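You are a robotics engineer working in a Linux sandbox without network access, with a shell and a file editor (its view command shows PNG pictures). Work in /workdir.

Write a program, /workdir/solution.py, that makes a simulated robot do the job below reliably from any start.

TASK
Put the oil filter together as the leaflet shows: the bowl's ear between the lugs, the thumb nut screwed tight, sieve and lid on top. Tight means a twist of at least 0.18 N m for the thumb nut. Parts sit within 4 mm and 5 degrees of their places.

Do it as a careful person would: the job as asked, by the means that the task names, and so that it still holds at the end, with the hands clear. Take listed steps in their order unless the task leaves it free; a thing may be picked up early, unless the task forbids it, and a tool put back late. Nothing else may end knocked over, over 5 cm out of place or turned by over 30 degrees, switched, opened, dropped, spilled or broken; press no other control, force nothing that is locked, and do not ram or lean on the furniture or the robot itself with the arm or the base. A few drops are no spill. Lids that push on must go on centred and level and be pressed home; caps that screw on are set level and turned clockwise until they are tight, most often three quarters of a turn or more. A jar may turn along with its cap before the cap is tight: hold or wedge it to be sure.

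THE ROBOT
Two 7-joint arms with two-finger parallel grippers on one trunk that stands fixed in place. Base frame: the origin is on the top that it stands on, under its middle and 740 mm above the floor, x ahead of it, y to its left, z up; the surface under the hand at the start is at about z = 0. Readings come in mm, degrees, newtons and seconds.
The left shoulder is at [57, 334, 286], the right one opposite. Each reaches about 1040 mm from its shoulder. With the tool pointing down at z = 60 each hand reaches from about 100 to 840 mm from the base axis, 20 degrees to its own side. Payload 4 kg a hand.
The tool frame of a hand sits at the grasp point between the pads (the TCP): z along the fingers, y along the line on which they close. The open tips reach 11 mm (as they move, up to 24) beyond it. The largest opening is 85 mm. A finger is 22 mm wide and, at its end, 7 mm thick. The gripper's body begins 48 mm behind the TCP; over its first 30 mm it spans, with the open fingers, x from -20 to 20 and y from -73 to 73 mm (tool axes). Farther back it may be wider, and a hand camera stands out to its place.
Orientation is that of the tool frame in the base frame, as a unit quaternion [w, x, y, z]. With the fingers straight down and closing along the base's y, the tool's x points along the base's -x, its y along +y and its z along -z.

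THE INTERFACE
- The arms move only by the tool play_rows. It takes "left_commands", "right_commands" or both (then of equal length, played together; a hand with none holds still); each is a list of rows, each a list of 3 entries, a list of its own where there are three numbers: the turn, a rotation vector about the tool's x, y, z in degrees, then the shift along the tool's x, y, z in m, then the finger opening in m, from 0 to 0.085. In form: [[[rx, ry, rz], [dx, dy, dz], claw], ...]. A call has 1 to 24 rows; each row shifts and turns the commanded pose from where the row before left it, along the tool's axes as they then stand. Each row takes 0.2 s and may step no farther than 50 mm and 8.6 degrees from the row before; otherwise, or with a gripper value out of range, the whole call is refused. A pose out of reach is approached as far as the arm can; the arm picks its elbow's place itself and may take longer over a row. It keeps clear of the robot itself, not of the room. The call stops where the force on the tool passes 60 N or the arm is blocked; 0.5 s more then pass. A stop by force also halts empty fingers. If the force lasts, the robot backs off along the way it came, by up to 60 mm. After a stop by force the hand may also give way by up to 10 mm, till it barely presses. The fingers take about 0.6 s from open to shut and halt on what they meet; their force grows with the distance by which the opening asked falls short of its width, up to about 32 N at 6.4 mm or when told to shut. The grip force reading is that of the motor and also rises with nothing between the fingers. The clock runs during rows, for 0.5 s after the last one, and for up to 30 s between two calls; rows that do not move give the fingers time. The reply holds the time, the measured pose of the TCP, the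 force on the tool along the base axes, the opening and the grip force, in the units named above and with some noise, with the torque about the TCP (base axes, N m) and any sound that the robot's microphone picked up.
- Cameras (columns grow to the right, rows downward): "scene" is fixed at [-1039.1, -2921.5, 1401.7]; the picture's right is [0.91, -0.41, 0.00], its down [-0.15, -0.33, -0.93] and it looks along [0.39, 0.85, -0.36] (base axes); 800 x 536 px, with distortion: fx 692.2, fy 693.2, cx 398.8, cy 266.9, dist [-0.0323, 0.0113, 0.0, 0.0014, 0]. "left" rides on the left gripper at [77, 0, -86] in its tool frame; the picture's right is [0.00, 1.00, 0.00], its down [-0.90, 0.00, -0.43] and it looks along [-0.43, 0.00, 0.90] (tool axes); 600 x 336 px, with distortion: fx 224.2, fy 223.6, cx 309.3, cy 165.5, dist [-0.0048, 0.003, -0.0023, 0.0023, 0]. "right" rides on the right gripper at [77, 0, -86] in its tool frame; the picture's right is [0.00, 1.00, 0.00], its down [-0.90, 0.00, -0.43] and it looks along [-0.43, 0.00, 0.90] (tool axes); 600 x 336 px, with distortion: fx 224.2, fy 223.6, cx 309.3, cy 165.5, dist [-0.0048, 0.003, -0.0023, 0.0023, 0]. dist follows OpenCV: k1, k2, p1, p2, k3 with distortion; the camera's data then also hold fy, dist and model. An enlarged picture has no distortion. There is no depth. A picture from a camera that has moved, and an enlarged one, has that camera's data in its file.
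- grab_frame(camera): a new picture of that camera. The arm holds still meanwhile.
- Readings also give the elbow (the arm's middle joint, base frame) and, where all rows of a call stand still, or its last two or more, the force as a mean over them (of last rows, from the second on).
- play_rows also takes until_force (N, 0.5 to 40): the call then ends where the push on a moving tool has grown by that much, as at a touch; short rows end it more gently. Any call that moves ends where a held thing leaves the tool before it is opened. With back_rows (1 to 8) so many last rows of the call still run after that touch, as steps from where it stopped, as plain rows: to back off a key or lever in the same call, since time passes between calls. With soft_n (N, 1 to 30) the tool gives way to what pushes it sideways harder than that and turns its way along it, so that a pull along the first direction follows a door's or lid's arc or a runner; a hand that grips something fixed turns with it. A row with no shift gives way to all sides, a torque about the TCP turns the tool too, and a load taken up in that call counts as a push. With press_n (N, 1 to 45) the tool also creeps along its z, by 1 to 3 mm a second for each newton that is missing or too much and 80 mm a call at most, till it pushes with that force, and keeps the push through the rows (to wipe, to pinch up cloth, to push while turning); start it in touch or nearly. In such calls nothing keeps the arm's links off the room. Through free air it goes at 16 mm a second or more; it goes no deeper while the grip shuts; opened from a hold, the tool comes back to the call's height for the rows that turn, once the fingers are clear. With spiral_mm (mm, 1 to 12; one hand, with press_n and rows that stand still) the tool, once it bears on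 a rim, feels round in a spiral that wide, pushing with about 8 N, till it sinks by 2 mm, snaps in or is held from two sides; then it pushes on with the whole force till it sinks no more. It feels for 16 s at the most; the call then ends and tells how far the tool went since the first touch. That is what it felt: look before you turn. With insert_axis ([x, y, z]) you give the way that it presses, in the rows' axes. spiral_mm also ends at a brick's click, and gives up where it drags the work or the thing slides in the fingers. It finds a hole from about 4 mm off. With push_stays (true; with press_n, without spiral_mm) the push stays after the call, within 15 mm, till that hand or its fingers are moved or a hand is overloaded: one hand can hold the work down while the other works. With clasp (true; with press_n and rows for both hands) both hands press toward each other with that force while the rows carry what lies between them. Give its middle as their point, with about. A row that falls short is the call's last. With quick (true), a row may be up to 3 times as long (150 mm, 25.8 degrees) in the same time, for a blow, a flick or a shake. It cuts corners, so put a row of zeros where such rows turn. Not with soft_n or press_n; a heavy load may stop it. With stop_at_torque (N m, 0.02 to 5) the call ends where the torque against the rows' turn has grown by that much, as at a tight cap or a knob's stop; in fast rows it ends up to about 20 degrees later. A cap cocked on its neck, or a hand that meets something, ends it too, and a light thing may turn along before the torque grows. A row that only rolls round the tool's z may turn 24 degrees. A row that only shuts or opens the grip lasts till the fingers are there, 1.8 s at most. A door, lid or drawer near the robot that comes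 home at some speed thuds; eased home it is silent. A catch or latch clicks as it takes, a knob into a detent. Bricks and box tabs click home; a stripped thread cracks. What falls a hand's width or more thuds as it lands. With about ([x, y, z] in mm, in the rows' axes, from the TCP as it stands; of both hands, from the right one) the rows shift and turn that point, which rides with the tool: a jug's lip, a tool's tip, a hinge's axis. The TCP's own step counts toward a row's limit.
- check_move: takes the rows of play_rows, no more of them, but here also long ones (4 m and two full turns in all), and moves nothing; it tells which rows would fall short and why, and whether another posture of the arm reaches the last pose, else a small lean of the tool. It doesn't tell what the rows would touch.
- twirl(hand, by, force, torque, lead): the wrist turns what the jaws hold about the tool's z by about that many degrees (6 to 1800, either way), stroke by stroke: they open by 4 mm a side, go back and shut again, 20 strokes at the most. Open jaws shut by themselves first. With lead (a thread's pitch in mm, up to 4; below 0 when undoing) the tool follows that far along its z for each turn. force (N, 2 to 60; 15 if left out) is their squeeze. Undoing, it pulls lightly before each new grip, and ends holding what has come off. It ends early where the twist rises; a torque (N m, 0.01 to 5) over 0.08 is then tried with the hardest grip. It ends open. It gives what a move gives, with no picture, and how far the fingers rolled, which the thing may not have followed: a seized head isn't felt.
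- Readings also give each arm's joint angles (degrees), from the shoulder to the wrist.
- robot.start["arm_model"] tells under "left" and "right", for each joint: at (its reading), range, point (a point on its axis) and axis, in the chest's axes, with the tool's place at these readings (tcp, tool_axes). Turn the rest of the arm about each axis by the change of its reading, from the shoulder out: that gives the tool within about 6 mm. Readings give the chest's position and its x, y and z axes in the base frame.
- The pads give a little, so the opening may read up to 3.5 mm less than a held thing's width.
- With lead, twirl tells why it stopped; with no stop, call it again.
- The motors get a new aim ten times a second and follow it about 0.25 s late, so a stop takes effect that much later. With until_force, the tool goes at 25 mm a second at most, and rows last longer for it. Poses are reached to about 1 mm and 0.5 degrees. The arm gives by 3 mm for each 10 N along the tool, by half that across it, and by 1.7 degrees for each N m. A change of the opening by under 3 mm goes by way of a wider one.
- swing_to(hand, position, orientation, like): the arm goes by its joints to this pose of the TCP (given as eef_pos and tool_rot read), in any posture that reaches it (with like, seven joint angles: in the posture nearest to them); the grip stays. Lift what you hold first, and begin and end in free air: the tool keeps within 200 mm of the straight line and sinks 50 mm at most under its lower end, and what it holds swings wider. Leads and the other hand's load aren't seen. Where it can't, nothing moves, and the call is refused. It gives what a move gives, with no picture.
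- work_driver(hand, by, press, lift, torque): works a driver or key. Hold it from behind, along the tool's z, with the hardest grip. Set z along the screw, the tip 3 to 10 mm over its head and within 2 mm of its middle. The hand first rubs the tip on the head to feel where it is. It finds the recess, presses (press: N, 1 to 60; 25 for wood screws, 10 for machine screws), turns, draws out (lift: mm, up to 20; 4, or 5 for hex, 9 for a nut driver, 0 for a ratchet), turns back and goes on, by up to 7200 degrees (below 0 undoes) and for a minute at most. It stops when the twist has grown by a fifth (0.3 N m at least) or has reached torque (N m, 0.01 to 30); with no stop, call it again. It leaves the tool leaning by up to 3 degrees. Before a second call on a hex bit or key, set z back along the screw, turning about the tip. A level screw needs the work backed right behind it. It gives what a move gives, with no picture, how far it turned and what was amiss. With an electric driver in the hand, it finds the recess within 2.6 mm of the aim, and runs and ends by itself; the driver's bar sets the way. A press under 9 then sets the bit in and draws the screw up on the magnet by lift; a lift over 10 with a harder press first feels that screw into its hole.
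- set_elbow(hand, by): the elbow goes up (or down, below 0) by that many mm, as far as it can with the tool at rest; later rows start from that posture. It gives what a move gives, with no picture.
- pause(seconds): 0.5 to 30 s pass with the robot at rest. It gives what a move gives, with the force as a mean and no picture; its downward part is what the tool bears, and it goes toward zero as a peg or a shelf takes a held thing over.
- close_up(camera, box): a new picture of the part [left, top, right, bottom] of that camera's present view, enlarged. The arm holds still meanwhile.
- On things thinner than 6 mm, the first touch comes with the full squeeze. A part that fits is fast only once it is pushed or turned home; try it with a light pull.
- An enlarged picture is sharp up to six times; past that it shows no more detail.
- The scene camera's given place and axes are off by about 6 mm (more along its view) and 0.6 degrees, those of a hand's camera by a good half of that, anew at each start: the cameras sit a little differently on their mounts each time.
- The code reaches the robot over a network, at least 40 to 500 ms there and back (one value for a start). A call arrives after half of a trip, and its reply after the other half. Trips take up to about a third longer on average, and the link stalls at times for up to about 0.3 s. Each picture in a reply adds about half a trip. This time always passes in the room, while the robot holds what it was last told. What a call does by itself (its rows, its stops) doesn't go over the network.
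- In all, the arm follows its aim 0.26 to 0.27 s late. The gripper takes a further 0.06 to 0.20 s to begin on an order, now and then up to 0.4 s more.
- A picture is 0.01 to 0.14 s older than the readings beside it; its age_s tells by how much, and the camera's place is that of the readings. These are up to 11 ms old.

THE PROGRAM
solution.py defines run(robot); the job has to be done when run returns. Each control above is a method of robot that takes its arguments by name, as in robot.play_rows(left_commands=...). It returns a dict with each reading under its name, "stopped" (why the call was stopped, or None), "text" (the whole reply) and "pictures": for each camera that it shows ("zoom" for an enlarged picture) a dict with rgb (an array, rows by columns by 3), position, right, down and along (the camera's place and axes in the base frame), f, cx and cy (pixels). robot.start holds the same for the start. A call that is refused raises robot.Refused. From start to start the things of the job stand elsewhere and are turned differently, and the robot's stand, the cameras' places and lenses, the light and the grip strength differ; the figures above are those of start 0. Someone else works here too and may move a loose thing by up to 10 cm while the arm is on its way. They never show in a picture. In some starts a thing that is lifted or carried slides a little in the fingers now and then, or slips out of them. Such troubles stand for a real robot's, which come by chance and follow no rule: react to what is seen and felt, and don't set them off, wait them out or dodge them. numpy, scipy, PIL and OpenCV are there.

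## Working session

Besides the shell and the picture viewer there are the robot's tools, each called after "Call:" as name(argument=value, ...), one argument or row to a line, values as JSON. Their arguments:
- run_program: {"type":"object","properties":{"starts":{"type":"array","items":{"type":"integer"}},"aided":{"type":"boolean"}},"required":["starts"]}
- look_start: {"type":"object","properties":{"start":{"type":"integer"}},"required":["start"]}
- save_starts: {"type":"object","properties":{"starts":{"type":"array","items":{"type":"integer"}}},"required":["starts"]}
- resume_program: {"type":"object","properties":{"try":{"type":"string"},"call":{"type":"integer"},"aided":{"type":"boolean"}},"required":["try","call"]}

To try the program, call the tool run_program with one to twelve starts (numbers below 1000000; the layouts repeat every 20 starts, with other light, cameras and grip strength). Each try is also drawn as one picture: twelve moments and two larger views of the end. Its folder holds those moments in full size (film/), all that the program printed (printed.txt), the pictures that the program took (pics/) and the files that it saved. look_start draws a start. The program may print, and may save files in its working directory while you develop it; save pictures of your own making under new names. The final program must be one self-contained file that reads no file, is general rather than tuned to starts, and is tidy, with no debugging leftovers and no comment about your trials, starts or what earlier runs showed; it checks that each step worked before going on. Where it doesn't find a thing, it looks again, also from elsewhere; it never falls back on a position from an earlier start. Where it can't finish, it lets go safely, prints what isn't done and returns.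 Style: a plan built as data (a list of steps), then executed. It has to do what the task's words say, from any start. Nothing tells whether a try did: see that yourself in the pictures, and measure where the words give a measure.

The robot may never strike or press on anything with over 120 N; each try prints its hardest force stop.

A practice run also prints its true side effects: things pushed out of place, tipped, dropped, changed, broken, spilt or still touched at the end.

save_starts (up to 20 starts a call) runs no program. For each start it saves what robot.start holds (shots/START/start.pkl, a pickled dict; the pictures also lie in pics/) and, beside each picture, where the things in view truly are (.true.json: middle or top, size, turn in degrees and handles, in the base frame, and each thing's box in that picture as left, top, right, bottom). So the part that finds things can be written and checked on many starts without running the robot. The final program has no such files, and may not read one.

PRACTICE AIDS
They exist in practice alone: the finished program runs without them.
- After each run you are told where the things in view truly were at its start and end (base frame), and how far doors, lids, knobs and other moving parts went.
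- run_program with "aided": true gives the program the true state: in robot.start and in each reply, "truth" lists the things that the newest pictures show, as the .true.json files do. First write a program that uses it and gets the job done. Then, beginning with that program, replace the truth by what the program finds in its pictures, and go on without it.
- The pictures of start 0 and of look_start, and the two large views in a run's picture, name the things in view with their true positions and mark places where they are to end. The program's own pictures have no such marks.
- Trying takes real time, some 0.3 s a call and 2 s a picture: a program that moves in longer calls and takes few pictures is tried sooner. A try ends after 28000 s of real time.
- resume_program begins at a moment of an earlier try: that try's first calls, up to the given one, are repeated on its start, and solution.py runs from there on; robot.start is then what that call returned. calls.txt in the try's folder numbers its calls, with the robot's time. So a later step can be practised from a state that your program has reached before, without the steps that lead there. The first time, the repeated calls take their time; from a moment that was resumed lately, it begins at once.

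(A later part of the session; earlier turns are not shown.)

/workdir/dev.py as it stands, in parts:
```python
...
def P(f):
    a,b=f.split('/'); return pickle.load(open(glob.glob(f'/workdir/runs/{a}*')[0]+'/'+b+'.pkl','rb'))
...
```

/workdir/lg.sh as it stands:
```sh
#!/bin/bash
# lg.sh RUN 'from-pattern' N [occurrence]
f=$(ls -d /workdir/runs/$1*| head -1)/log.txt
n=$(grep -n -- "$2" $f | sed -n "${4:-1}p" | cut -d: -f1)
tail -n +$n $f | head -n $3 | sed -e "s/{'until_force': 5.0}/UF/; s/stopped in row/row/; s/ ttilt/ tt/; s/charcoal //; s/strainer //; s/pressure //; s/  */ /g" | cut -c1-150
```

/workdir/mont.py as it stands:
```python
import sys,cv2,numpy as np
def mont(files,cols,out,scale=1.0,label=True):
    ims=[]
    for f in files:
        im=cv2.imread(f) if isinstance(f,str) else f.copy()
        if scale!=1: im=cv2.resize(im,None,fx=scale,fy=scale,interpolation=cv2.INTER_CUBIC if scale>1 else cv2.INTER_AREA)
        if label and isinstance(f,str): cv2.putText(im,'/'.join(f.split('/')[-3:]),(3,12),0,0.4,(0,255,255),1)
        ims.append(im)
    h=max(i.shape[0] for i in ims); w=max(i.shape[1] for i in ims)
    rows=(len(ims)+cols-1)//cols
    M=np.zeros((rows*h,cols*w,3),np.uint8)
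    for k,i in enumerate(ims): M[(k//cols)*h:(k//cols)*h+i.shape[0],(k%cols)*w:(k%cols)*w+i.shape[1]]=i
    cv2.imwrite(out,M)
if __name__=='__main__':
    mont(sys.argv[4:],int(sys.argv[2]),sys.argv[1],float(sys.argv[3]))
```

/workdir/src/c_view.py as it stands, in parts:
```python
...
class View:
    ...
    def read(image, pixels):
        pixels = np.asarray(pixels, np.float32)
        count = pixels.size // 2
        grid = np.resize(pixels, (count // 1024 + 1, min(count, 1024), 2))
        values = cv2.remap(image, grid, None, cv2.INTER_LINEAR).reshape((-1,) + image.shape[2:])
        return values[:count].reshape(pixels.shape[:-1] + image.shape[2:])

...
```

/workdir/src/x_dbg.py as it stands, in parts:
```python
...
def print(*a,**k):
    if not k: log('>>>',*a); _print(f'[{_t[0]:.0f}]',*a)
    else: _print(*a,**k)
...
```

```bash
cd /workdir && cat src/x_dbg.py fv.py dev.py
```

```text
import pickle, time, traceback
np.set_printoptions(suppress=True,precision=2,linewidth=200)
_LOG=open('log.txt','w'); _N=[0]; _T={}; _t=[0]
def log(*a): print(*a,file=_LOG,flush=True)
_print=print
def print(*a,**k):
    if not k: log('>>>',*a); _print(f'[{_t[0]:.0f}]',*a)
    else: _print(*a,**k)
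def true_pose(t):
    p={p.name:p for p in PARTS}[t['name']]; c=np.array(t['centre'],float); y=t['yaw']
    c=c-(12.2*level(y) if p is POT else 13.5*level(y) if p is BOWL else 0)-UP*(56 if p is POT else p.height/2)
    return Pose(c,turn([0,0,y]))
def show(f): return f'{f.pose.at.round(2)} tilt {f.pose.tilt:.1f} spin {f.pose.spin:.2f} sup {f.support:.2f} seen {f.seen:.2f}'
_call=Arm.call
def call(self,name,**k):
    try: r=_call(self,name,**k)
    except Hitch as h: log('REFUSED',h); raise
    _N[0]+=1; _t[0]=r.get('t',_t[0])
    if r.get('pictures'):
        _T.clear(); _T.update({t['name']:t for t in r.get('truth') or []})
        for key,p in r['pictures'].items():
            p=dict(p); p['width']=self.width; p['mount']=self.mount.copy(); p['truth']=r.get('truth'); p['side']=self.side; p['hold']=None if not self.load else (self.load.name,self.hold.at,self.hold.axes)
            pickle.dump(p,open(f'p{_N[0]:03d}.pkl','wb'))
        log(f'  #{_N[0]} {self.side[0]} {name}')
        return r
    o={a:b for a,b in k.items() if 'commands' not in a}; n=sum(len(b) for a,b in k.items() if 'commands' in a)
    log(f'  #{_N[0]} {self.side[0]} {name[:4]} {n} {o or ""} t={r["t"]}',self.pose.at.round(1),f'roll {self.roll(self.pose):.0f} lean {180-self.pose.tilt:.1f} w',self.width,'F',self.reading('wrist_force'),'T',self.reading('wrist_torque'),'' if not r['stopped'] else 'STOP '+r['stopped'][:90],r.get('heard') or '')
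    return r
Arm.call=call
_fp=fit_part
def fit_part(view,part,guess,spread,frame=np.eye(3)):
    f=_fp(view,part,guess,spread,frame); t=_T.get(part.name); e=''
    if t: e=f'err {(f.pose.place([0,0,part.height/2])-true_pose(t).raised(part.height/2).at).round(1)} ttilt {t["tilt"]} tyaw {t["yaw"]}'
    log('      fit',part.name,show(f),e); pickle.dump((_N[0],part.name,guess.at,guess.axes,spread,frame,f.pose.at,f.pose.axes,f.support,f.seen,view.free),_FITS); _FITS.flush(); return f
_FITS=open('fits.pkl','wb')
_fs=fit_spin
def fit_spin(view,part,pose,**k):
    f=_fs(view,part,pose,**k); log('      spin',part.name,f'{f.pose.spin:.2f} sup {f.support:.2f} seen {f.seen:.2f}'); return f
_fm=fit_mount
def fit_mount(*a):
    r=_fm(*a); log('      mount',r); return r
def _wrap(name):
    f=getattr(Job,name)
    def g(self,*a,**k):
        t=time.time(); log(f'{name}',*[getattr(getattr(x,'part',x),'name','') for x in a]); r=f(self,*a,**k)
        if name in('insert','sits','stroke'): log('   ->',name,r)
        if name=='plan_grasp': log('   ->',r[0].side,r[1].at,'roll',round(r[0].roll(r[1])),'lean',round(180-r[1].tilt),f'{time.time()-t:.1f}s')
        return r
    setattr(Job,name,g)
for _n in 'search study plan_grasp pick place sight_base line_up insert sits stroke let_go'.split(): _wrap(_n)

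_follow=Arm.follow
def follow(self,goals,step=35.0,**o):
    r=_follow(self,goals,step,**o); m=self.pose.at-goals[-1].at
    if not r: log('        miss',m.round(1),turn_vector(self.pose.axes@goals[-1].axes.T).round(1))
    return r
Arm.follow=follow
# fv.py RUN n n ... : pictures with the fits drawn in
exec(open('/workdir/dev.py').read())
def fits(run):
    f=open(glob.glob(f'/workdir/runs/{run}*')[0]+'/fits.pkl','rb'); o=[]
    while True:
        try: o.append(pickle.load(f))
        except EOFError: return o
if __name__=='__main__':
    run=sys.argv[1]; F=fits(run); ims=[]
    for n in map(int,sys.argv[2:]):
        v=V(f'{run}/p{n:03d}'); im=v.rgb[...,::-1].copy(); last={}
        for f in F:
            if f[0]==n: last[f[1]]=f
        for k,f in enumerate(last.values()):
            v.free=f[10]; draw(v,np.vstack(BYNAME[f[1]].edges),Pose(f[6],f[7]),im,[(0,255,0),(0,0,255)][k%2]); cv2.putText(im,f'{f[1]} {f[8]:.2f}',(3,30+14*k),0,0.45,(0,255,255),1)
        cv2.putText(im,f'{run}/{n}',(3,14),0,0.5,(0,255,255),1); ims.append(im)
    mont(ims,2 if len(ims)<=4 else 3,'v/a.png',1.4 if len(ims)<=4 else 1)
import pickle,time,glob,sys,json,os
for f in ('a_base','b_parts','c_view'): exec(open(f'/workdir/src/{f}.py').read())
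from mont import mont
MR=np.array([-0.02,0.35,-4.22,0.16,-0.19,-0.84]); ML=np.array([-1.2,-2.13,0.76,0.21,0.04,0.17])
def P(f):
    a,b=f.split('/'); return pickle.load(open(glob.glob(f'/workdir/runs/{a}*')[0]+'/'+b+'.pkl','rb'))
def V(f,m=None,w=85):
    p=P(f); v=View(p,p['mount'] if m is None else m,p.get('width',w)); v.p=p; return v
def draw(v,edges,pose,im=None,col=(0,255,0)):
    if im is None:
        im=v.rgb[...,::-1].copy(); cs,_=cv2.findContours(v.free,cv2.RETR_LIST,cv2.CHAIN_APPROX_SIMPLE); cv2.drawContours(im,cs,-1,(255,0,0),1)
    px=v.project(pose.place(edges[:,:3])); ok=unhidden(v,edges,pose)&v.sees(px)
    for u,w in px[ok]: im[int(round(w)),int(round(u))]=col
    return im
def show(f): return f'{f.pose.at.round(2)} tilt {f.pose.tilt:.1f} spin {f.pose.spin:.2f} sup {f.support:.2f} seen {f.seen:.2f}'
def pics(run,nums,cols=2,out='v/a.png',scale=1.0):
    ims=[]
    for n in nums:
        im=np.ascontiguousarray(P(f'{run}/p{n:03d}')['rgb'][...,::-1]); cv2.putText(im,f'{run}/{n}',(3,14),0,0.5,(0,255,255),1); ims.append(im)
    mont(ims,cols,out,scale)
np.set_printoptions(suppress=True,precision=2,linewidth=170)
BYNAME={p.name:p for p in PARTS}
def true_pose(t):
    p=BYNAME[t['name']]; c=np.array(t['centre'],float); y=t['yaw']
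    if p is POT: c=c-12.2*level(y)-UP*56
    elif p is BOWL: c=c-13.5*level(y)-UP*41
    else: c=c-UP*p.height/2
    return Pose(c,turn([0,0,y]))
def dataset():
    M=pickle.load(open('/workdir/mounts.pkl','rb'))
    for d in sorted(glob.glob('/workdir/runs/015_*')):
        idx,T=pickle.load(open(d+'/idx.pkl','rb')); r=d.split('/')[-1]
        def get(n,cal=True,r=r):
            p=P(f'{r}/p{n:03d}'); return V(f'{r}/p{n:03d}',M[r,p['side']] if cal else np.zeros(6))
        yield r,idx,T,get
```

```bash
cd /workdir && ls runs; grep -n '>>>' runs/017*/log.txt | head -40; ./lg.sh 017 'no longer' 60
```

```text
002_start0
003_start0
004_start0
005_start0
006_start0
007_start0
008_start0
009_start0
010_start0
011_start0
012_start0
013_start0
014_start20
014_start23
015_start21
015_start22
015_start24
015_start25
015_start26
015_start28
015_start29
015_start31
015_start32
015_start34
015_start37
015_start38
016_start21
017_start21
370:>>> put the cartridge on the stud: the charcoal cartridge won't go on
406:>>> put the cartridge on the stud: the charcoal cartridge is no longer where it was
425:>>> put the cartridge on the stud: no hand can get at the charcoal cartridge
444:>>> put the cartridge on the stud: no hand can get at the charcoal cartridge
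463:>>> put the cartridge on the stud: no hand can get at the charcoal cartridge
482:>>> put the cartridge on the stud: no hand can get at the charcoal cartridge
489:>>> Not done: put the cartridge on the stud; put the pressure plate on the stud; start the thumb nut on the stud; screw the thumb nut tight; set the sieve on the bowl; put the lid on; take the hands clear
>>> put the cartridge on the stud: the cartridge is no longer where it was
let_go
 #166 r play 4 t=360.9 [ 437.3 -234.3 143.2] roll -59 lean 4.6 w 85.2 F [0.4 0.1 0.9] T [0.01 0. 0.02] 
 miss [0.2 0.4 0.9] [-0. -0.1 0.1]
study bowl
 #167 r play 20 t=365.5 [310.6 227.2 299.1] roll -64 lean 15.1 w 85.2 F [ 0.2 0.8 -0.8] T [-0.01 0. -0.02] 
 miss [-1.9 0.4 -0.1] [ 0.2 -0.1 0.1]
 #168 r close_up
 fit bowl [362.35 228.25 44.11] tilt 0.2 spin 2.62 sup 0.86 seen 1.00 err [ 0.9 -1.1 0.1] tt 0 tyaw 3.0
 fit bowl [362.44 228.12 44.13] tilt 0.0 spin 2.62 sup 0.86 seen 1.00 err [ 0.9 -1.2 0.1] tt 0 tyaw 3.0
 spin bowl 2.63 sup 0.57 seen 1.00
sits cartridge
 #169 r play 6 t=369.5 [309.6 226.3 217.9] roll -64 lean 25.0 w 85.2 F [-0.5 0.2 -1.1] T [ 0.01 -0.02 0. ] 
 miss [ 0.2 -0.4 1.1] [-0.1 0. 0.1]
 #170 r close_up
 fit cartridge [360.83 229.13 59.03] tilt 5.8 spin 2.74 sup 0.63 seen 0.59 err [-88.7 552.1 59. ] tt 0 tyaw -75.0
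 -> sits False
pick cartridge
plan_grasp cartridge
>>> put the cartridge on the stud: no hand can get at the cartridge
let_go
 #171 r play 1 t=372.1 [309.5 226.2 218.6] roll -64 lean 25.0 w 85.2 F [ 0.2 -0.5 -0.1] T [-0.01 -0.07 0. ] 
 miss [ 0. -0.1 0.6] [ 0. 0. -0.1]
study bowl
 #172 r play 6 t=373.9 [313.9 226.6 299.5] roll -64 lean 15.2 w 85.2 F [0.2 0. 1.2] T [ 0. -0.01 -0.03] 
 miss [ 1.1 -0.2 0.4] [-0.1 -0.2 0.1]
 #173 r close_up
 fit bowl [362.37 228.21 44.09] tilt 0.2 spin 2.63 sup 0.86 seen 1.00 err [ 0.9 -1.2 0.1] tt 0 tyaw 3.0
 fit bowl [362.46 228.06 44.11] tilt 0.0 spin 2.63 sup 0.86 seen 1.00 err [ 0.9 -1.2 0.1] tt 0 tyaw 3.0
 spin bowl 2.45 sup 0.84 seen 1.00
sits cartridge
 #174 r play 6 t=378.9 [309.2 228.1 216.5] roll -65 lean 24.5 w 85.2 F [0.4 0. 0.6] T [ 0.02 -0.04 0.01] 
 miss [-0.2 1.4 -0.4] [ 0.1 0.5 -0.2]
 #175 r close_up
 fit cartridge [360.39 229.12 59.95] tilt 6.8 spin 2.63 sup 0.67 seen 0.64 err [-88.9 552. 59.9] tt 0 tyaw -75.0
 -> sits False
pick cartridge
plan_grasp cartridge
>>> put the cartridge on the stud: no hand can get at the cartridge
let_go
 #176 r play 1 t=380.7 [309.4 227.7 216.1] roll -65 lean 24.6 w 85.2 F [-0.1 -0.2 -0.6] T [-0.01 0. -0.01] 
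 miss [ 0.1 -0.2 -0.2] [-0. -0.1 0.1]
study bowl
 #177 r play 6 t=382.6 [311.9 225.7 300.9] roll -64 lean 15.1 w 85.2 F [-0.7 0.6 0. ] T [-0.05 0.01 0. ] 
 miss [-0.9 -1.1 1.8] [-0.1 -0.1 0.1]
 #178 r close_up
 fit bowl [362.11 228.14 44.1 ] tilt 0.1 spin 2.45 sup 0.89 seen 1.00 err [ 0.7 -1.2 0.1] tt 0 tyaw 3.0
 fit bowl [362.2 228.04 44.11] tilt 0.0 spin 2.45 sup 0.90 seen 1.00 err [ 0.7 -1.3 0.1] tt 0 tyaw 3.0
 spin bowl 2.55 sup 0.67 seen 1.00
sits cartridge
 #179 r play 6 t=386.8 [310.2 226.8 214.4] roll -64 lean 25.0 w 85.2 F [-1. 0.3 -0.3] T [ 0.02 -0.01 -0.02] 
 miss [ 1. 0.2 -2.5] [ 0.3 0. -0.1]
 #180 r close_up
 fit cartridge [360.13 229.05 59.48] tilt 6.8 spin 2.75 sup 0.63 seen 0.64 err [-89. 552.1 59.4] tt 0 tyaw -75.0
 -> sits False
pick cartridge
plan_grasp cartridge
>>> put the cartridge on the stud: no hand can get at the cartridge
let_go
 #181 r play 1 t=388.7 [310.6 227. 215. ] roll -64 lean 25.0 w 85.2 F [ 0. 0.3 -0.2] T [-0.01 0.03 0.01] 
```

View /workdir/start0/pics/000_scene.png

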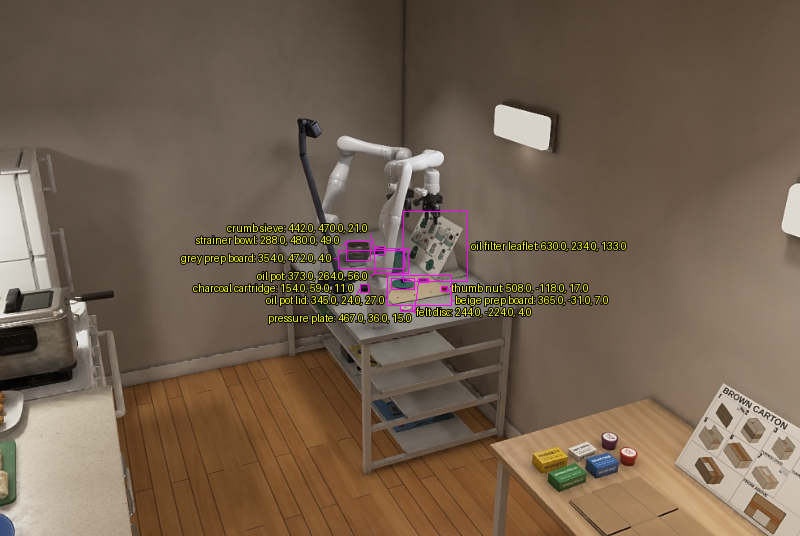

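```bash
cd /workdir && ls -ld --time-style=full-iso runs/015* runs/016* runs/017* | awk '{print $7,$9}'; ls -l --time-style=full-iso runs/015_start21 | head -8; ./lg.sh 017 'pick charcoal' 110 | grep -v miss; python3 fv.py 017 170 175
```

```text
18:52:31.225290058 runs/015_start21
18:52:42.537290058 runs/015_start22
18:52:37.693290058 runs/015_start24
18:53:33.693290058 runs/015_start25
18:53:40.033290058 runs/015_start26
18:53:32.721290058 runs/015_start28
18:53:01.109290058 runs/015_start29
18:53:10.601290058 runs/015_start31
18:53:03.865290058 runs/015_start32
18:53:34.397290058 runs/015_start34
18:52:37.177290058 runs/015_start37
18:53:02.833290058 runs/015_start38
19:35:57.669806132 runs/016_start21
19:47:58.653806132 runs/017_start21
total 15524
-rw-r--r-- 1 agent agent     954 1970-01-01 00:00:00.000000000 +0000 calls.txt
drwxr-xr-x 2 agent agent    4096 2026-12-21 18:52:31.177290058 +0000 film
-rw-r--r-- 1 agent agent 1366078 1970-01-01 00:00:00.000000000 +0000 film.png
-rw-r--r-- 1 agent agent    1803 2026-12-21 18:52:15.514587893 +0000 idx.pkl
-rw-r--r-- 1 agent agent  607117 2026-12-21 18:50:20.920474588 +0000 p005.pkl
-rw-r--r-- 1 agent agent  599809 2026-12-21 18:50:22.429290058 +0000 p006.pkl
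-rw-r--r-- 1 agent agent  599809 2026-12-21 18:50:23.517290058 +0000 p007.pkl
pick cartridge
plan_grasp cartridge
 -> right [ 434.77 -234.38 28.87] roll 1 lean 0 0.2s
 #109 l play 19 t=243.5 [231.5 599.9 380.8] roll 3 lean 0.3 w 84.9 F [ 0.1 -0.4 0.4] T [-0.01 0.01 -0.02] 
study cartridge
 #110 r play 16 t=247.4 [ 385.9 -247.2 153.9] roll 0 lean 14.8 w 85.2 F [-0.2 0.2 0.9] T [0.01 0.03 0.03] 
 #111 r close_up
 fit cartridge [ 435.8 -235.29 0.57] tilt 3.8 spin 0.06 sup 0.99 seen 0.59 err [ 1.2 -1.8 0.6] tt 0 tyaw -123.0
plan_grasp cartridge 
 -> right [ 434.29 -234.08 29.69] roll -59 lean 4 0.1s
 #112 r play 13 t=251.6 [ 435. -234.1 89.3] roll -60 lean 3.8 w 85.2 F [ 0.3 0.4 -0.9] T [0.05 0.01 0.03] 
 #113 r close_up
 fit cartridge [ 434.51 -234.35 -0.48] tilt 0.0 spin -0.00 sup 0.85 seen 0.74 err [ 0.5 -1.3 -0.5] tt 0 tyaw -123.0
 fit cartridge [ 434.5 -234.35 -0.48] tilt 0.0 spin -0.00 sup 0.85 seen 0.74 err [ 0.5 -1.3 -0.5] tt 0 tyaw -123.0
 #114 r play 1 t=254.2 [ 434.8 -233.8 89.6] roll -60 lean 3.9 w 66.6 F [-0.5 -0.3 -1. ] T [0.01 0. 0.01] 
 #115 r play 2 t=255.2 [ 433.3 -233.9 52. ] roll -60 lean 3.9 w 66.1 F [-0.5 -0.6 0.5] T [-0.01 0.01 -0.02] 
 #116 r play 12 UF t=258.2 [ 432.9 -234.1 28.5] roll -59 lean 3.8 w 66.1 F [0.5 0.7 0.4] T [ 0.02 -0.01 0.01] 
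 #117 r play 1 t=259.8 [ 433.1 -234. 28.9] roll -59 lean 3.4 w 53.7 F [0.3 0.1 0. ] T [-0.03 -0.03 0.03] 
 #118 r play 3 t=261.0 [ 433.5 -234.2 48. ] roll -59 lean 3.3 w 53.7 F [-0.2 -0.7 -0.3] T [0.03 0. 0.02] 
 #119 r close_up
 fit cartridge [ 434.5 -235.05 18.86] tilt 0.3 spin -44.56 sup 0.82 seen 0.63 err [-0.5 -1. -0.1] tt 0 tyaw -122.0
place cartridge
sight_base cartridge 
 #120 r play 21 t=266.9 [362.2 228.9 176.6] roll -60 lean 3.4 w 53.7 F [ 0.4 0.1 -0.8] T [ 0.04 -0.04 0. ] 
 #121 r close_up
 fit cartridge [364.28 229.52 147.59] tilt 0.5 spin 1.84 sup 0.81 seen 0.62 err [ 0.2 -1.4 -0.4] tt 0 tyaw -76.0
 #122 r close_up
 fit bowl [362.88 228.32 43.99] tilt 0.3 spin 2.13 sup 0.79 seen 0.51 err [ 1.1 -1. -0. ] tt 0 tyaw 3.0
 fit bowl [362.47 228.28 43.87] tilt 0.0 spin 2.13 sup 0.76 seen 0.51 err [ 1. -1. -0.1] tt 0 tyaw 3.0
 spin bowl 2.56 sup 0.69 seen 1.00
line_up cartridge 
 #123 r play 1 t=270.8 [361.6 228.7 175.6] roll -59 lean 3.0 w 53.7 F [ 0.2 0. -0.9] T [-0.01 -0.06 0.03] 
 #124 r play 8 UF t=272.9 [360.4 228.5 137. ] roll -59 lean 3.3 w 53.7 F [-0.6 0.2 -0.8] T [-0.01 -0.02 0. ] 
 #125 r close_up
 fit cartridge [361.69 228.16 108.11] tilt 0.6 spin 2.35 sup 0.83 seen 0.62 err [ 0.7 -0.9 -0.9] tt 0 tyaw -75.0
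 fit bowl [362.89 228.47 43.8 ] tilt 0.3 spin 2.56 sup 0.85 seen 0.51 err [ 1.2 -0.8 -0.2] tt 0 tyaw 3.0
 fit bowl [362.55 228.43 43.69] tilt 0.0 spin 2.56 sup 0.85 seen 0.51 err [ 1. -0.9 -0.3] tt 0 tyaw 3.0
 spin bowl 2.92 sup 0.74 seen 1.00
 #126 r play 1 t=276.4 [361.3 228.5 138.5] roll -59 lean 3.4 w 53.7 F [ 0.5 0.4 -0.2] T [-0.01 -0.01 0.01] 
insert cartridge 
 #127 r play 24 UF t=281.8 [360.6 228.6 102.6] roll -59 lean 3.4 w 53.7 F [ 0.7 -0.9 -0.3] T [ 0. 0. -0.03] 
 #128 r play 15 UF t=283.4 [361.2 228.7 99.3] roll -59 lean 3.4 w 53.7 F [0.2 0. 0.4] T [0.02 0.05 0.01] STOP row 5 (right hand): the force on the too
 -> insert False
 #129 r play 5 t=285.0 [361.3 228.2 143.4] roll -58 lean 3.4 w 53.7 F [-0.9 0. -0.4] T [0.01 0.05 0.03] 
sight_base cartridge 
 #130 r play 3 t=286.2 [361.2 229.5 177. ] roll -59 lean 3.6 w 53.7 F [-0.4 -0.4 -0.7] T [ 0. -0.01 0. ] 
 #131 r close_up
 fit cartridge [362.68 228.98 147.94] tilt 1.0 spin 2.87 sup 0.80 seen 0.62 err [ 0.5 -1. -1.1] tt 0 tyaw -75.0
 #132 r close_up
 fit bowl [362.71 228.31 43.87] tilt 0.3 spin 2.92 sup 0.81 seen 0.51 err [ 1. -1. -0.1] tt 0 tyaw 3.0
 fit bowl [362.31 228.33 43.82] tilt 0.0 spin 2.92 sup 0.80 seen 0.51 err [ 0.8 -1. -0.2] tt 0 tyaw 3.0
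 spin bowl 2.88 sup 0.66 seen 1.00
line_up cartridge 
 #133 r play 1 t=290.1 [360.7 228.2 175.9] roll -59 lean 2.3 w 53.7 F [ 0. -0.6 -1. ] T [ 0.02 -0.01 -0.02] 
 #134 r play 8 UF t=292.3 [361.1 227.7 137.9] roll -59 lean 2.3 w 53.7 F [ 0.8 0. -0.8] T [-0.01 0.01 0.02] 
 #135 r close_up
 fit cartridge [362.15 227.82 109.26] tilt 1.0 spin 2.89 sup 0.86 seen 0.62 err [ 0.3 -1.1 -0.7] tt 1 tyaw -75.0
 fit bowl [362.66 228.35 44.01] tilt 0.3 spin 2.88 sup 0.83 seen 0.51 err [ 0.9 -1. 0. ] tt 0 tyaw 3.0
 fit bowl [362.29 228.27 43.89] tilt 0.0 spin 2.88 sup 0.81 seen 0.51 err [ 0.8 -1. -0.1] tt 0 tyaw 3.0
 spin bowl 2.88 sup 0.78 seen 1.00
 #136 r play 1 t=295.7 [361.3 227.5 138.5] roll -58 lean 3.6 w 53.7 F [ 0. -0.4 -0.9] T [ 0.01 -0.01 0. ] 
insert cartridge 
 #137 r play 24 UF t=301.1 [362. 227.9 101.2] roll -59 lean 3.6 w 53.7 F [ 0.3 -0.4 0.3] T [-0.01 0.02 0.03] 
 #138 r play 15 UF t=302.7 [360.9 229. 99.7] roll -59 lean 3.6 w 53.7 F [-0.1 0.5 0.8] T [-0.04 0.05 0.05] STOP row 5 (right hand): the force on the t
 -> insert False
 #139 r play 5 t=304.3 [360. 227.5 142.6] roll -59 lean 3.4 w 53.7 F [-0.1 0.8 -0.7] T [-0.01 0. -0.01] 
sight_base cartridge 
 #140 r play 4 t=305.7 [361.4 228.3 176.6] roll -59 lean 3.4 w 53.7 F [0.5 1.4 0.3] T [-0.02 -0.01 0.01] 
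 #141 r close_up
 fit cartridge [362.93 227.61 147.48] tilt 1.4 spin 2.87 sup 0.79 seen 0.62 err [-0.3 -1.3 -0.5] tt 0 tyaw -75.0
 #142 r close_up
 fit bowl [362.68 228.04 43.81] tilt 0.3 spin 2.88 sup 0.82 seen 0.51 err [ 1. -1.3 -0.2] tt 0 tyaw 3.0
 fit bowl [362.33 227.97 43.77] tilt 0.0 spin 2.88 sup 0.82 seen 0.52 err [ 0.8 -1.3 -0.2] tt 0 tyaw 3.0
 spin bowl 2.75 sup 0.64 seen 1.00
line_up cartridge 
 #143 r play 1 t=310.3 [362.1 227.6 177. ] roll -59 lean 2.3 w 53.7 F [-0.1 -0.6 0.1] T [ 0.03 0.01 -0.01] 
 #144 r play 8 UF t=312.5 [360.2 229.7 137.6] roll -59 lean 2.3 w 53.7 F [ 0.7 0.7 -0.3] T [-0.03 0.03 0.01] 
 #145 r close_up
 fit cartridge [361.48 229.63 108.59] tilt 1.0 spin 2.91 sup 0.91 seen 0.62 err [ 0.7 -1.4 -0.4] tt 1 tyaw -75.0
 fit bowl [362.87 227.99 44.06] tilt 0.3 spin 2.75 sup 0.81 seen 0.51 err [ 1.2 -1.3 0.1] tt 0 tyaw 3.0
 fit bowl [362.53 227.99 43.95] tilt 0.0 spin 2.75 sup 0.81 seen 0.51 err [ 1. -1.3 -0. ] tt 0 tyaw 3.0
 spin bowl 2.70 sup 0.65 seen 1.00
 #146 r play 1 t=315.9 [361.6 227.6 137.7] roll -59 lean 3.1 w 53.7 F [ 0.6 0.8 -0.2] T [ 0.02 0.01 -0.01] 
 #147 r play 1 UF t=316.7 [361.3 227.6 138.7] roll -59 lean 3.4 w 53.7 F [ 0.3 0.4 -1.2] T [ 0. -0.03 -0.01] 
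 #148 r close_up
 fit cartridge [362.44 227.93 109.62] tilt 0.3 spin 2.92 sup 0.82 seen 0.62 err [ 0.4 -1.1 -0.4] tt 0 tyaw -75.0
 fit bowl [362.64 228.23 44.01] tilt 0.3 spin 2.70 sup 0.84 seen 0.50 err [ 0.9 -1.1 0. ] tt 0 tyaw 3.0
 fit bowl [362.27 228.14 43.9 ] tilt 0.0 spin 2.70 sup 0.84 seen 0.50 err [ 0.8 -1.1 -0.1] tt 0 tyaw 3.0
 spin bowl 2.82 sup 0.68 seen 1.00
```

View /workdir/v/a.png

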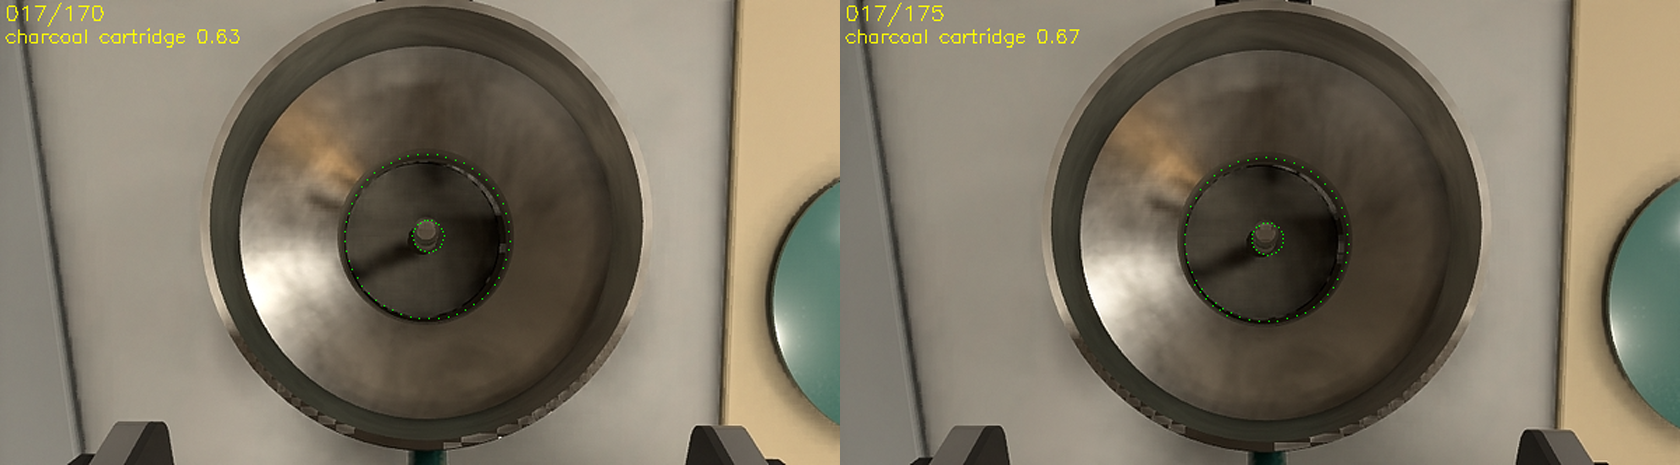

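```bash
cd /workdir && ./lg.sh 017 'place felt' 60 | grep -v miss | tail -42; python3 - <<'E'
exec(open('/workdir/dev.py').read())
for n in (108,122,125,170):
    try:
        p=P(f'017/p{n:03d}'); print(n,[(t['name'],t['centre'],t['tilt']) for t in p['truth']])
    except Exception as e: print(n,e)
E
ls runs/017*/p1[01]*; python3 fv.py 017 108 122 125 170
```

```text
 fit bowl [362.5 229.04 42.96] tilt 0.4 spin 2.51 sup 0.88 seen 0.57 err [ 0.9 -0.5 -1. ] tt 0 tyaw 3.0
 fit bowl [362.36 228.54 42.78] tilt 0.0 spin 2.51 sup 0.87 seen 0.59 err [ 0.8 -0.8 -1.2] tt 0 tyaw 3.0
 spin bowl 1.89 sup 0.40 seen 1.00
line_up felt disc 
 #99 l play 1 t=221.8 [361.7 227.2 169.8] roll 81 lean 2.1 w 56.8 F [-0.3 0.1 0.6] T [ 0. 0.01 -0.06] 
 #100 l play 9 UF t=224.3 [363.3 227.9 127.3] roll 81 lean 2.0 w 56.8 F [-0.9 0.7 0.4] T [-0.01 -0.03 0. ] 
 #101 l close_up
 fit felt disc [362.91 228.18 105.71] tilt 1.0 spin 62.54 sup 0.91 seen 0.80 err [-0. -1.8 -2.3] tt 0 tyaw -60.0
 fit bowl [362.21 228.43 42.9 ] tilt 0.2 spin 2.51 sup 0.83 seen 0.50 err [ 0.7 -1. -1.1] tt 0 tyaw 3.0
 fit bowl [362.23 228.22 42.86] tilt 0.0 spin 2.51 sup 0.81 seen 0.50 err [ 0.7 -1.1 -1.1] tt 0 tyaw 3.0
 spin bowl 2.13 sup 0.48 seen 0.98
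 #102 l play 1 t=227.5 [363. 226.9 129.8] roll 81 lean 2.7 w 56.8 F [ 0.6 -0.4 0.2] T [-0.01 -0.02 0.01] 
insert felt disc 
 #103 l play 16 UF t=231.3 [362.7 229. 104.6] roll 80 lean 2.9 w 56.8 F [-0.7 0.4 -0.7] T [ 0. 0. -0.04] 
 -> insert True
 #104 l play 1 t=232.5 [362.9 229. 104.8] roll 80 lean 2.9 w 63.7 F [-0.5 -0.6 -0.3] T [0.04 0.01 0.05] 
 #105 l play 4 t=233.9 [361.4 229.6 149.4] roll 80 lean 2.8 w 63.7 F [0.5 0.1 0.4] T [ 0.02 0. -0.01] 
sits felt disc
 #106 l play 1 t=235.1 [361.4 229.7 149.3] roll 80 lean 2.9 w 84.9 F [-0.4 0.3 0.5] T [-0.01 -0.01 -0.01] 
 #107 l play 6 t=237.0 [333.5 183.8 195.7] roll 85 lean 25.0 w 84.9 F [-0.3 0.7 -0.1] T [ 0.02 -0.02 0. ] 
 #108 l close_up
 fit felt disc [363.05 230.41 44.2 ] tilt 2.2 spin 2.11 sup 0.79 seen 1.00 err [ 1. -0.7 -3.8] tt 0 tyaw -60.0
 fit felt disc [362.93 230.24 44.39] tilt 0.0 spin 2.13 sup 0.78 seen 1.00 err [ 0.9 -0.8 -3.6] tt 0 tyaw -60.0
 -> sits True
pick cartridge
plan_grasp cartridge
 -> right [ 434.77 -234.38 28.87] roll 1 lean 0 0.2s
 #109 l play 19 t=243.5 [231.5 599.9 380.8] roll 3 lean 0.3 w 84.9 F [ 0.1 -0.4 0.4] T [-0.01 0.01 -0.02] 
study cartridge
 #110 r play 16 t=247.4 [ 385.9 -247.2 153.9] roll 0 lean 14.8 w 85.2 F [-0.2 0.2 0.9] T [0.01 0.03 0.03] 
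 #111 r close_up
 fit cartridge [ 435.8 -235.29 0.57] tilt 3.8 spin 0.06 sup 0.99 seen 0.59 err [ 1.2 -1.8 0.6] tt 0 tyaw -123.0
plan_grasp cartridge 
 -> right [ 434.29 -234.08 29.69] roll -59 lean 4 0.1s
 #112 r play 13 t=251.6 [ 435. -234.1 89.3] roll -60 lean 3.8 w 85.2 F [ 0.3 0.4 -0.9] T [0.05 0.01 0.03] 
 #113 r close_up
 fit cartridge [ 434.51 -234.35 -0.48] tilt 0.0 spin -0.00 sup 0.85 seen 0.74 err [ 0.5 -1.3 -0.5] tt 0 tyaw -123.0
 fit cartridge [ 434.5 -234.35 -0.48] tilt 0.0 spin -0.00 sup 0.85 seen 0.74 err [ 0.5 -1.3 -0.5] tt 0 tyaw -123.0
 #114 r play 1 t=254.2 [ 434.8 -233.8 89.6] roll -60 lean 3.9 w 66.6 F [-0.5 -0.3 -1. ] T [0.01 0. 0.01] 
 #115 r play 2 t=255.2 [ 433.3 -233.9 52. ] roll -60 lean 3.9 w 66.1 F [-0.5 -0.6 0.5] T [-0.01 0.01 -0.02] 
 #116 r play 12 UF t=258.2 [ 432.9 -234.1 28.5] roll -59 lean 3.8 w 66.1 F [0.5 0.7 0.4] T [ 0.02 -0.01 0.01] 
 #117 r play 1 t=259.8 [ 433.1 -234. 28.9] roll -59 lean 3.4 w 53.7 F [0.3 0.1 0. ] T [-0.03 -0.03 0.03] 
108 [('oil pot', [374.0, 230.0, 56.0], 0), ('strainer bowl', [375.0, 230.0, 85.0], 0), ('felt disc', [362.0, 231.0, 52.0], 0), ('charcoal cartridge', [434.0, -233.0, 11.0], 0), ('pressure plate', [312.0, -219.0, 7.0], 0), ('crumb sieve', [432.0, 504.0, 21.0], 0), ('oil pot lid', [345.0, 24.0, 27.0], 0), ('thumb nut', [514.0, -34.0, 17.0], 0), ('beige prep board', [365.0, -31.0, 7.0], 0), ('oil filter leaflet', [630.0, 234.0, 133.0], 0), ('grey prep board', [345.0, 489.0, 4.0], 0)]
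122 [('oil pot', [374.0, 230.0, 56.0], 0), ('strainer bowl', [375.0, 230.0, 85.0], 0), ('felt disc', [362.0, 231.0, 52.0], 0), ('charcoal cartridge', [364.0, 230.0, 158.0], 0), ('pressure plate', [312.0, -219.0, 7.0], 0), ('crumb sieve', [432.0, 504.0, 21.0], 0), ('oil pot lid', [345.0, 24.0, 27.0], 0), ('thumb nut', [514.0, -34.0, 17.0], 0), ('oil filter leaflet', [630.0, 234.0, 133.0], 0), ('grey prep board', [345.0, 489.0, 4.0], 0), ('beige prep board', [365.0, -31.0, 7.0], 0)]
125 [('oil pot', [374.0, 230.0, 56.0], 0), ('strainer bowl', [375.0, 230.0, 85.0], 0), ('felt disc', [362.0, 231.0, 52.0], 0), ('charcoal cartridge', [361.0, 229.0, 120.0], 0), ('pressure plate', [312.0, -219.0, 7.0], 0), ('crumb sieve', [432.0, 504.0, 21.0], 0), ('oil pot lid', [345.0, 24.0, 27.0], 0), ('thumb nut', [514.0, -34.0, 17.0], 0), ('oil filter leaflet', [630.0, 234.0, 133.0], 0), ('beige prep board', [365.0, -31.0, 7.0], 0), ('grey prep board', [345.0, 489.0, 4.0], 0), ('table cooker', [237.0, 234.0, -265.0], 0)]
170 [('oil pot', [374.0, 230.0, 56.0], 0), ('strainer bowl', [375.0, 230.0, 85.0], 0), ('felt disc', [362.0, 230.0, 52.0], 0), ('charcoal cartridge', [450.0, -324.0, 11.0], 0), ('pressure plate', [312.0, -219.0, 7.0], 0), ('crumb sieve', [432.0, 504.0, 21.0], 0), ('oil pot lid', [345.0, 24.0, 27.0], 0), ('thumb nut', [514.0, -34.0, 17.0], 0), ('grey prep board', [345.0, 489.0, 4.0], 0), ('beige prep board', [365.0, -31.0, 7.0], 0), ('oil filter leaflet', [630.0, 234.0, 133.0], 0)]
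runs/017_start21/p101.pkl
runs/017_start21/p108.pkl
runs/017_start21/p111.pkl
runs/017_start21/p113.pkl
runs/017_start21/p119.pkl
```

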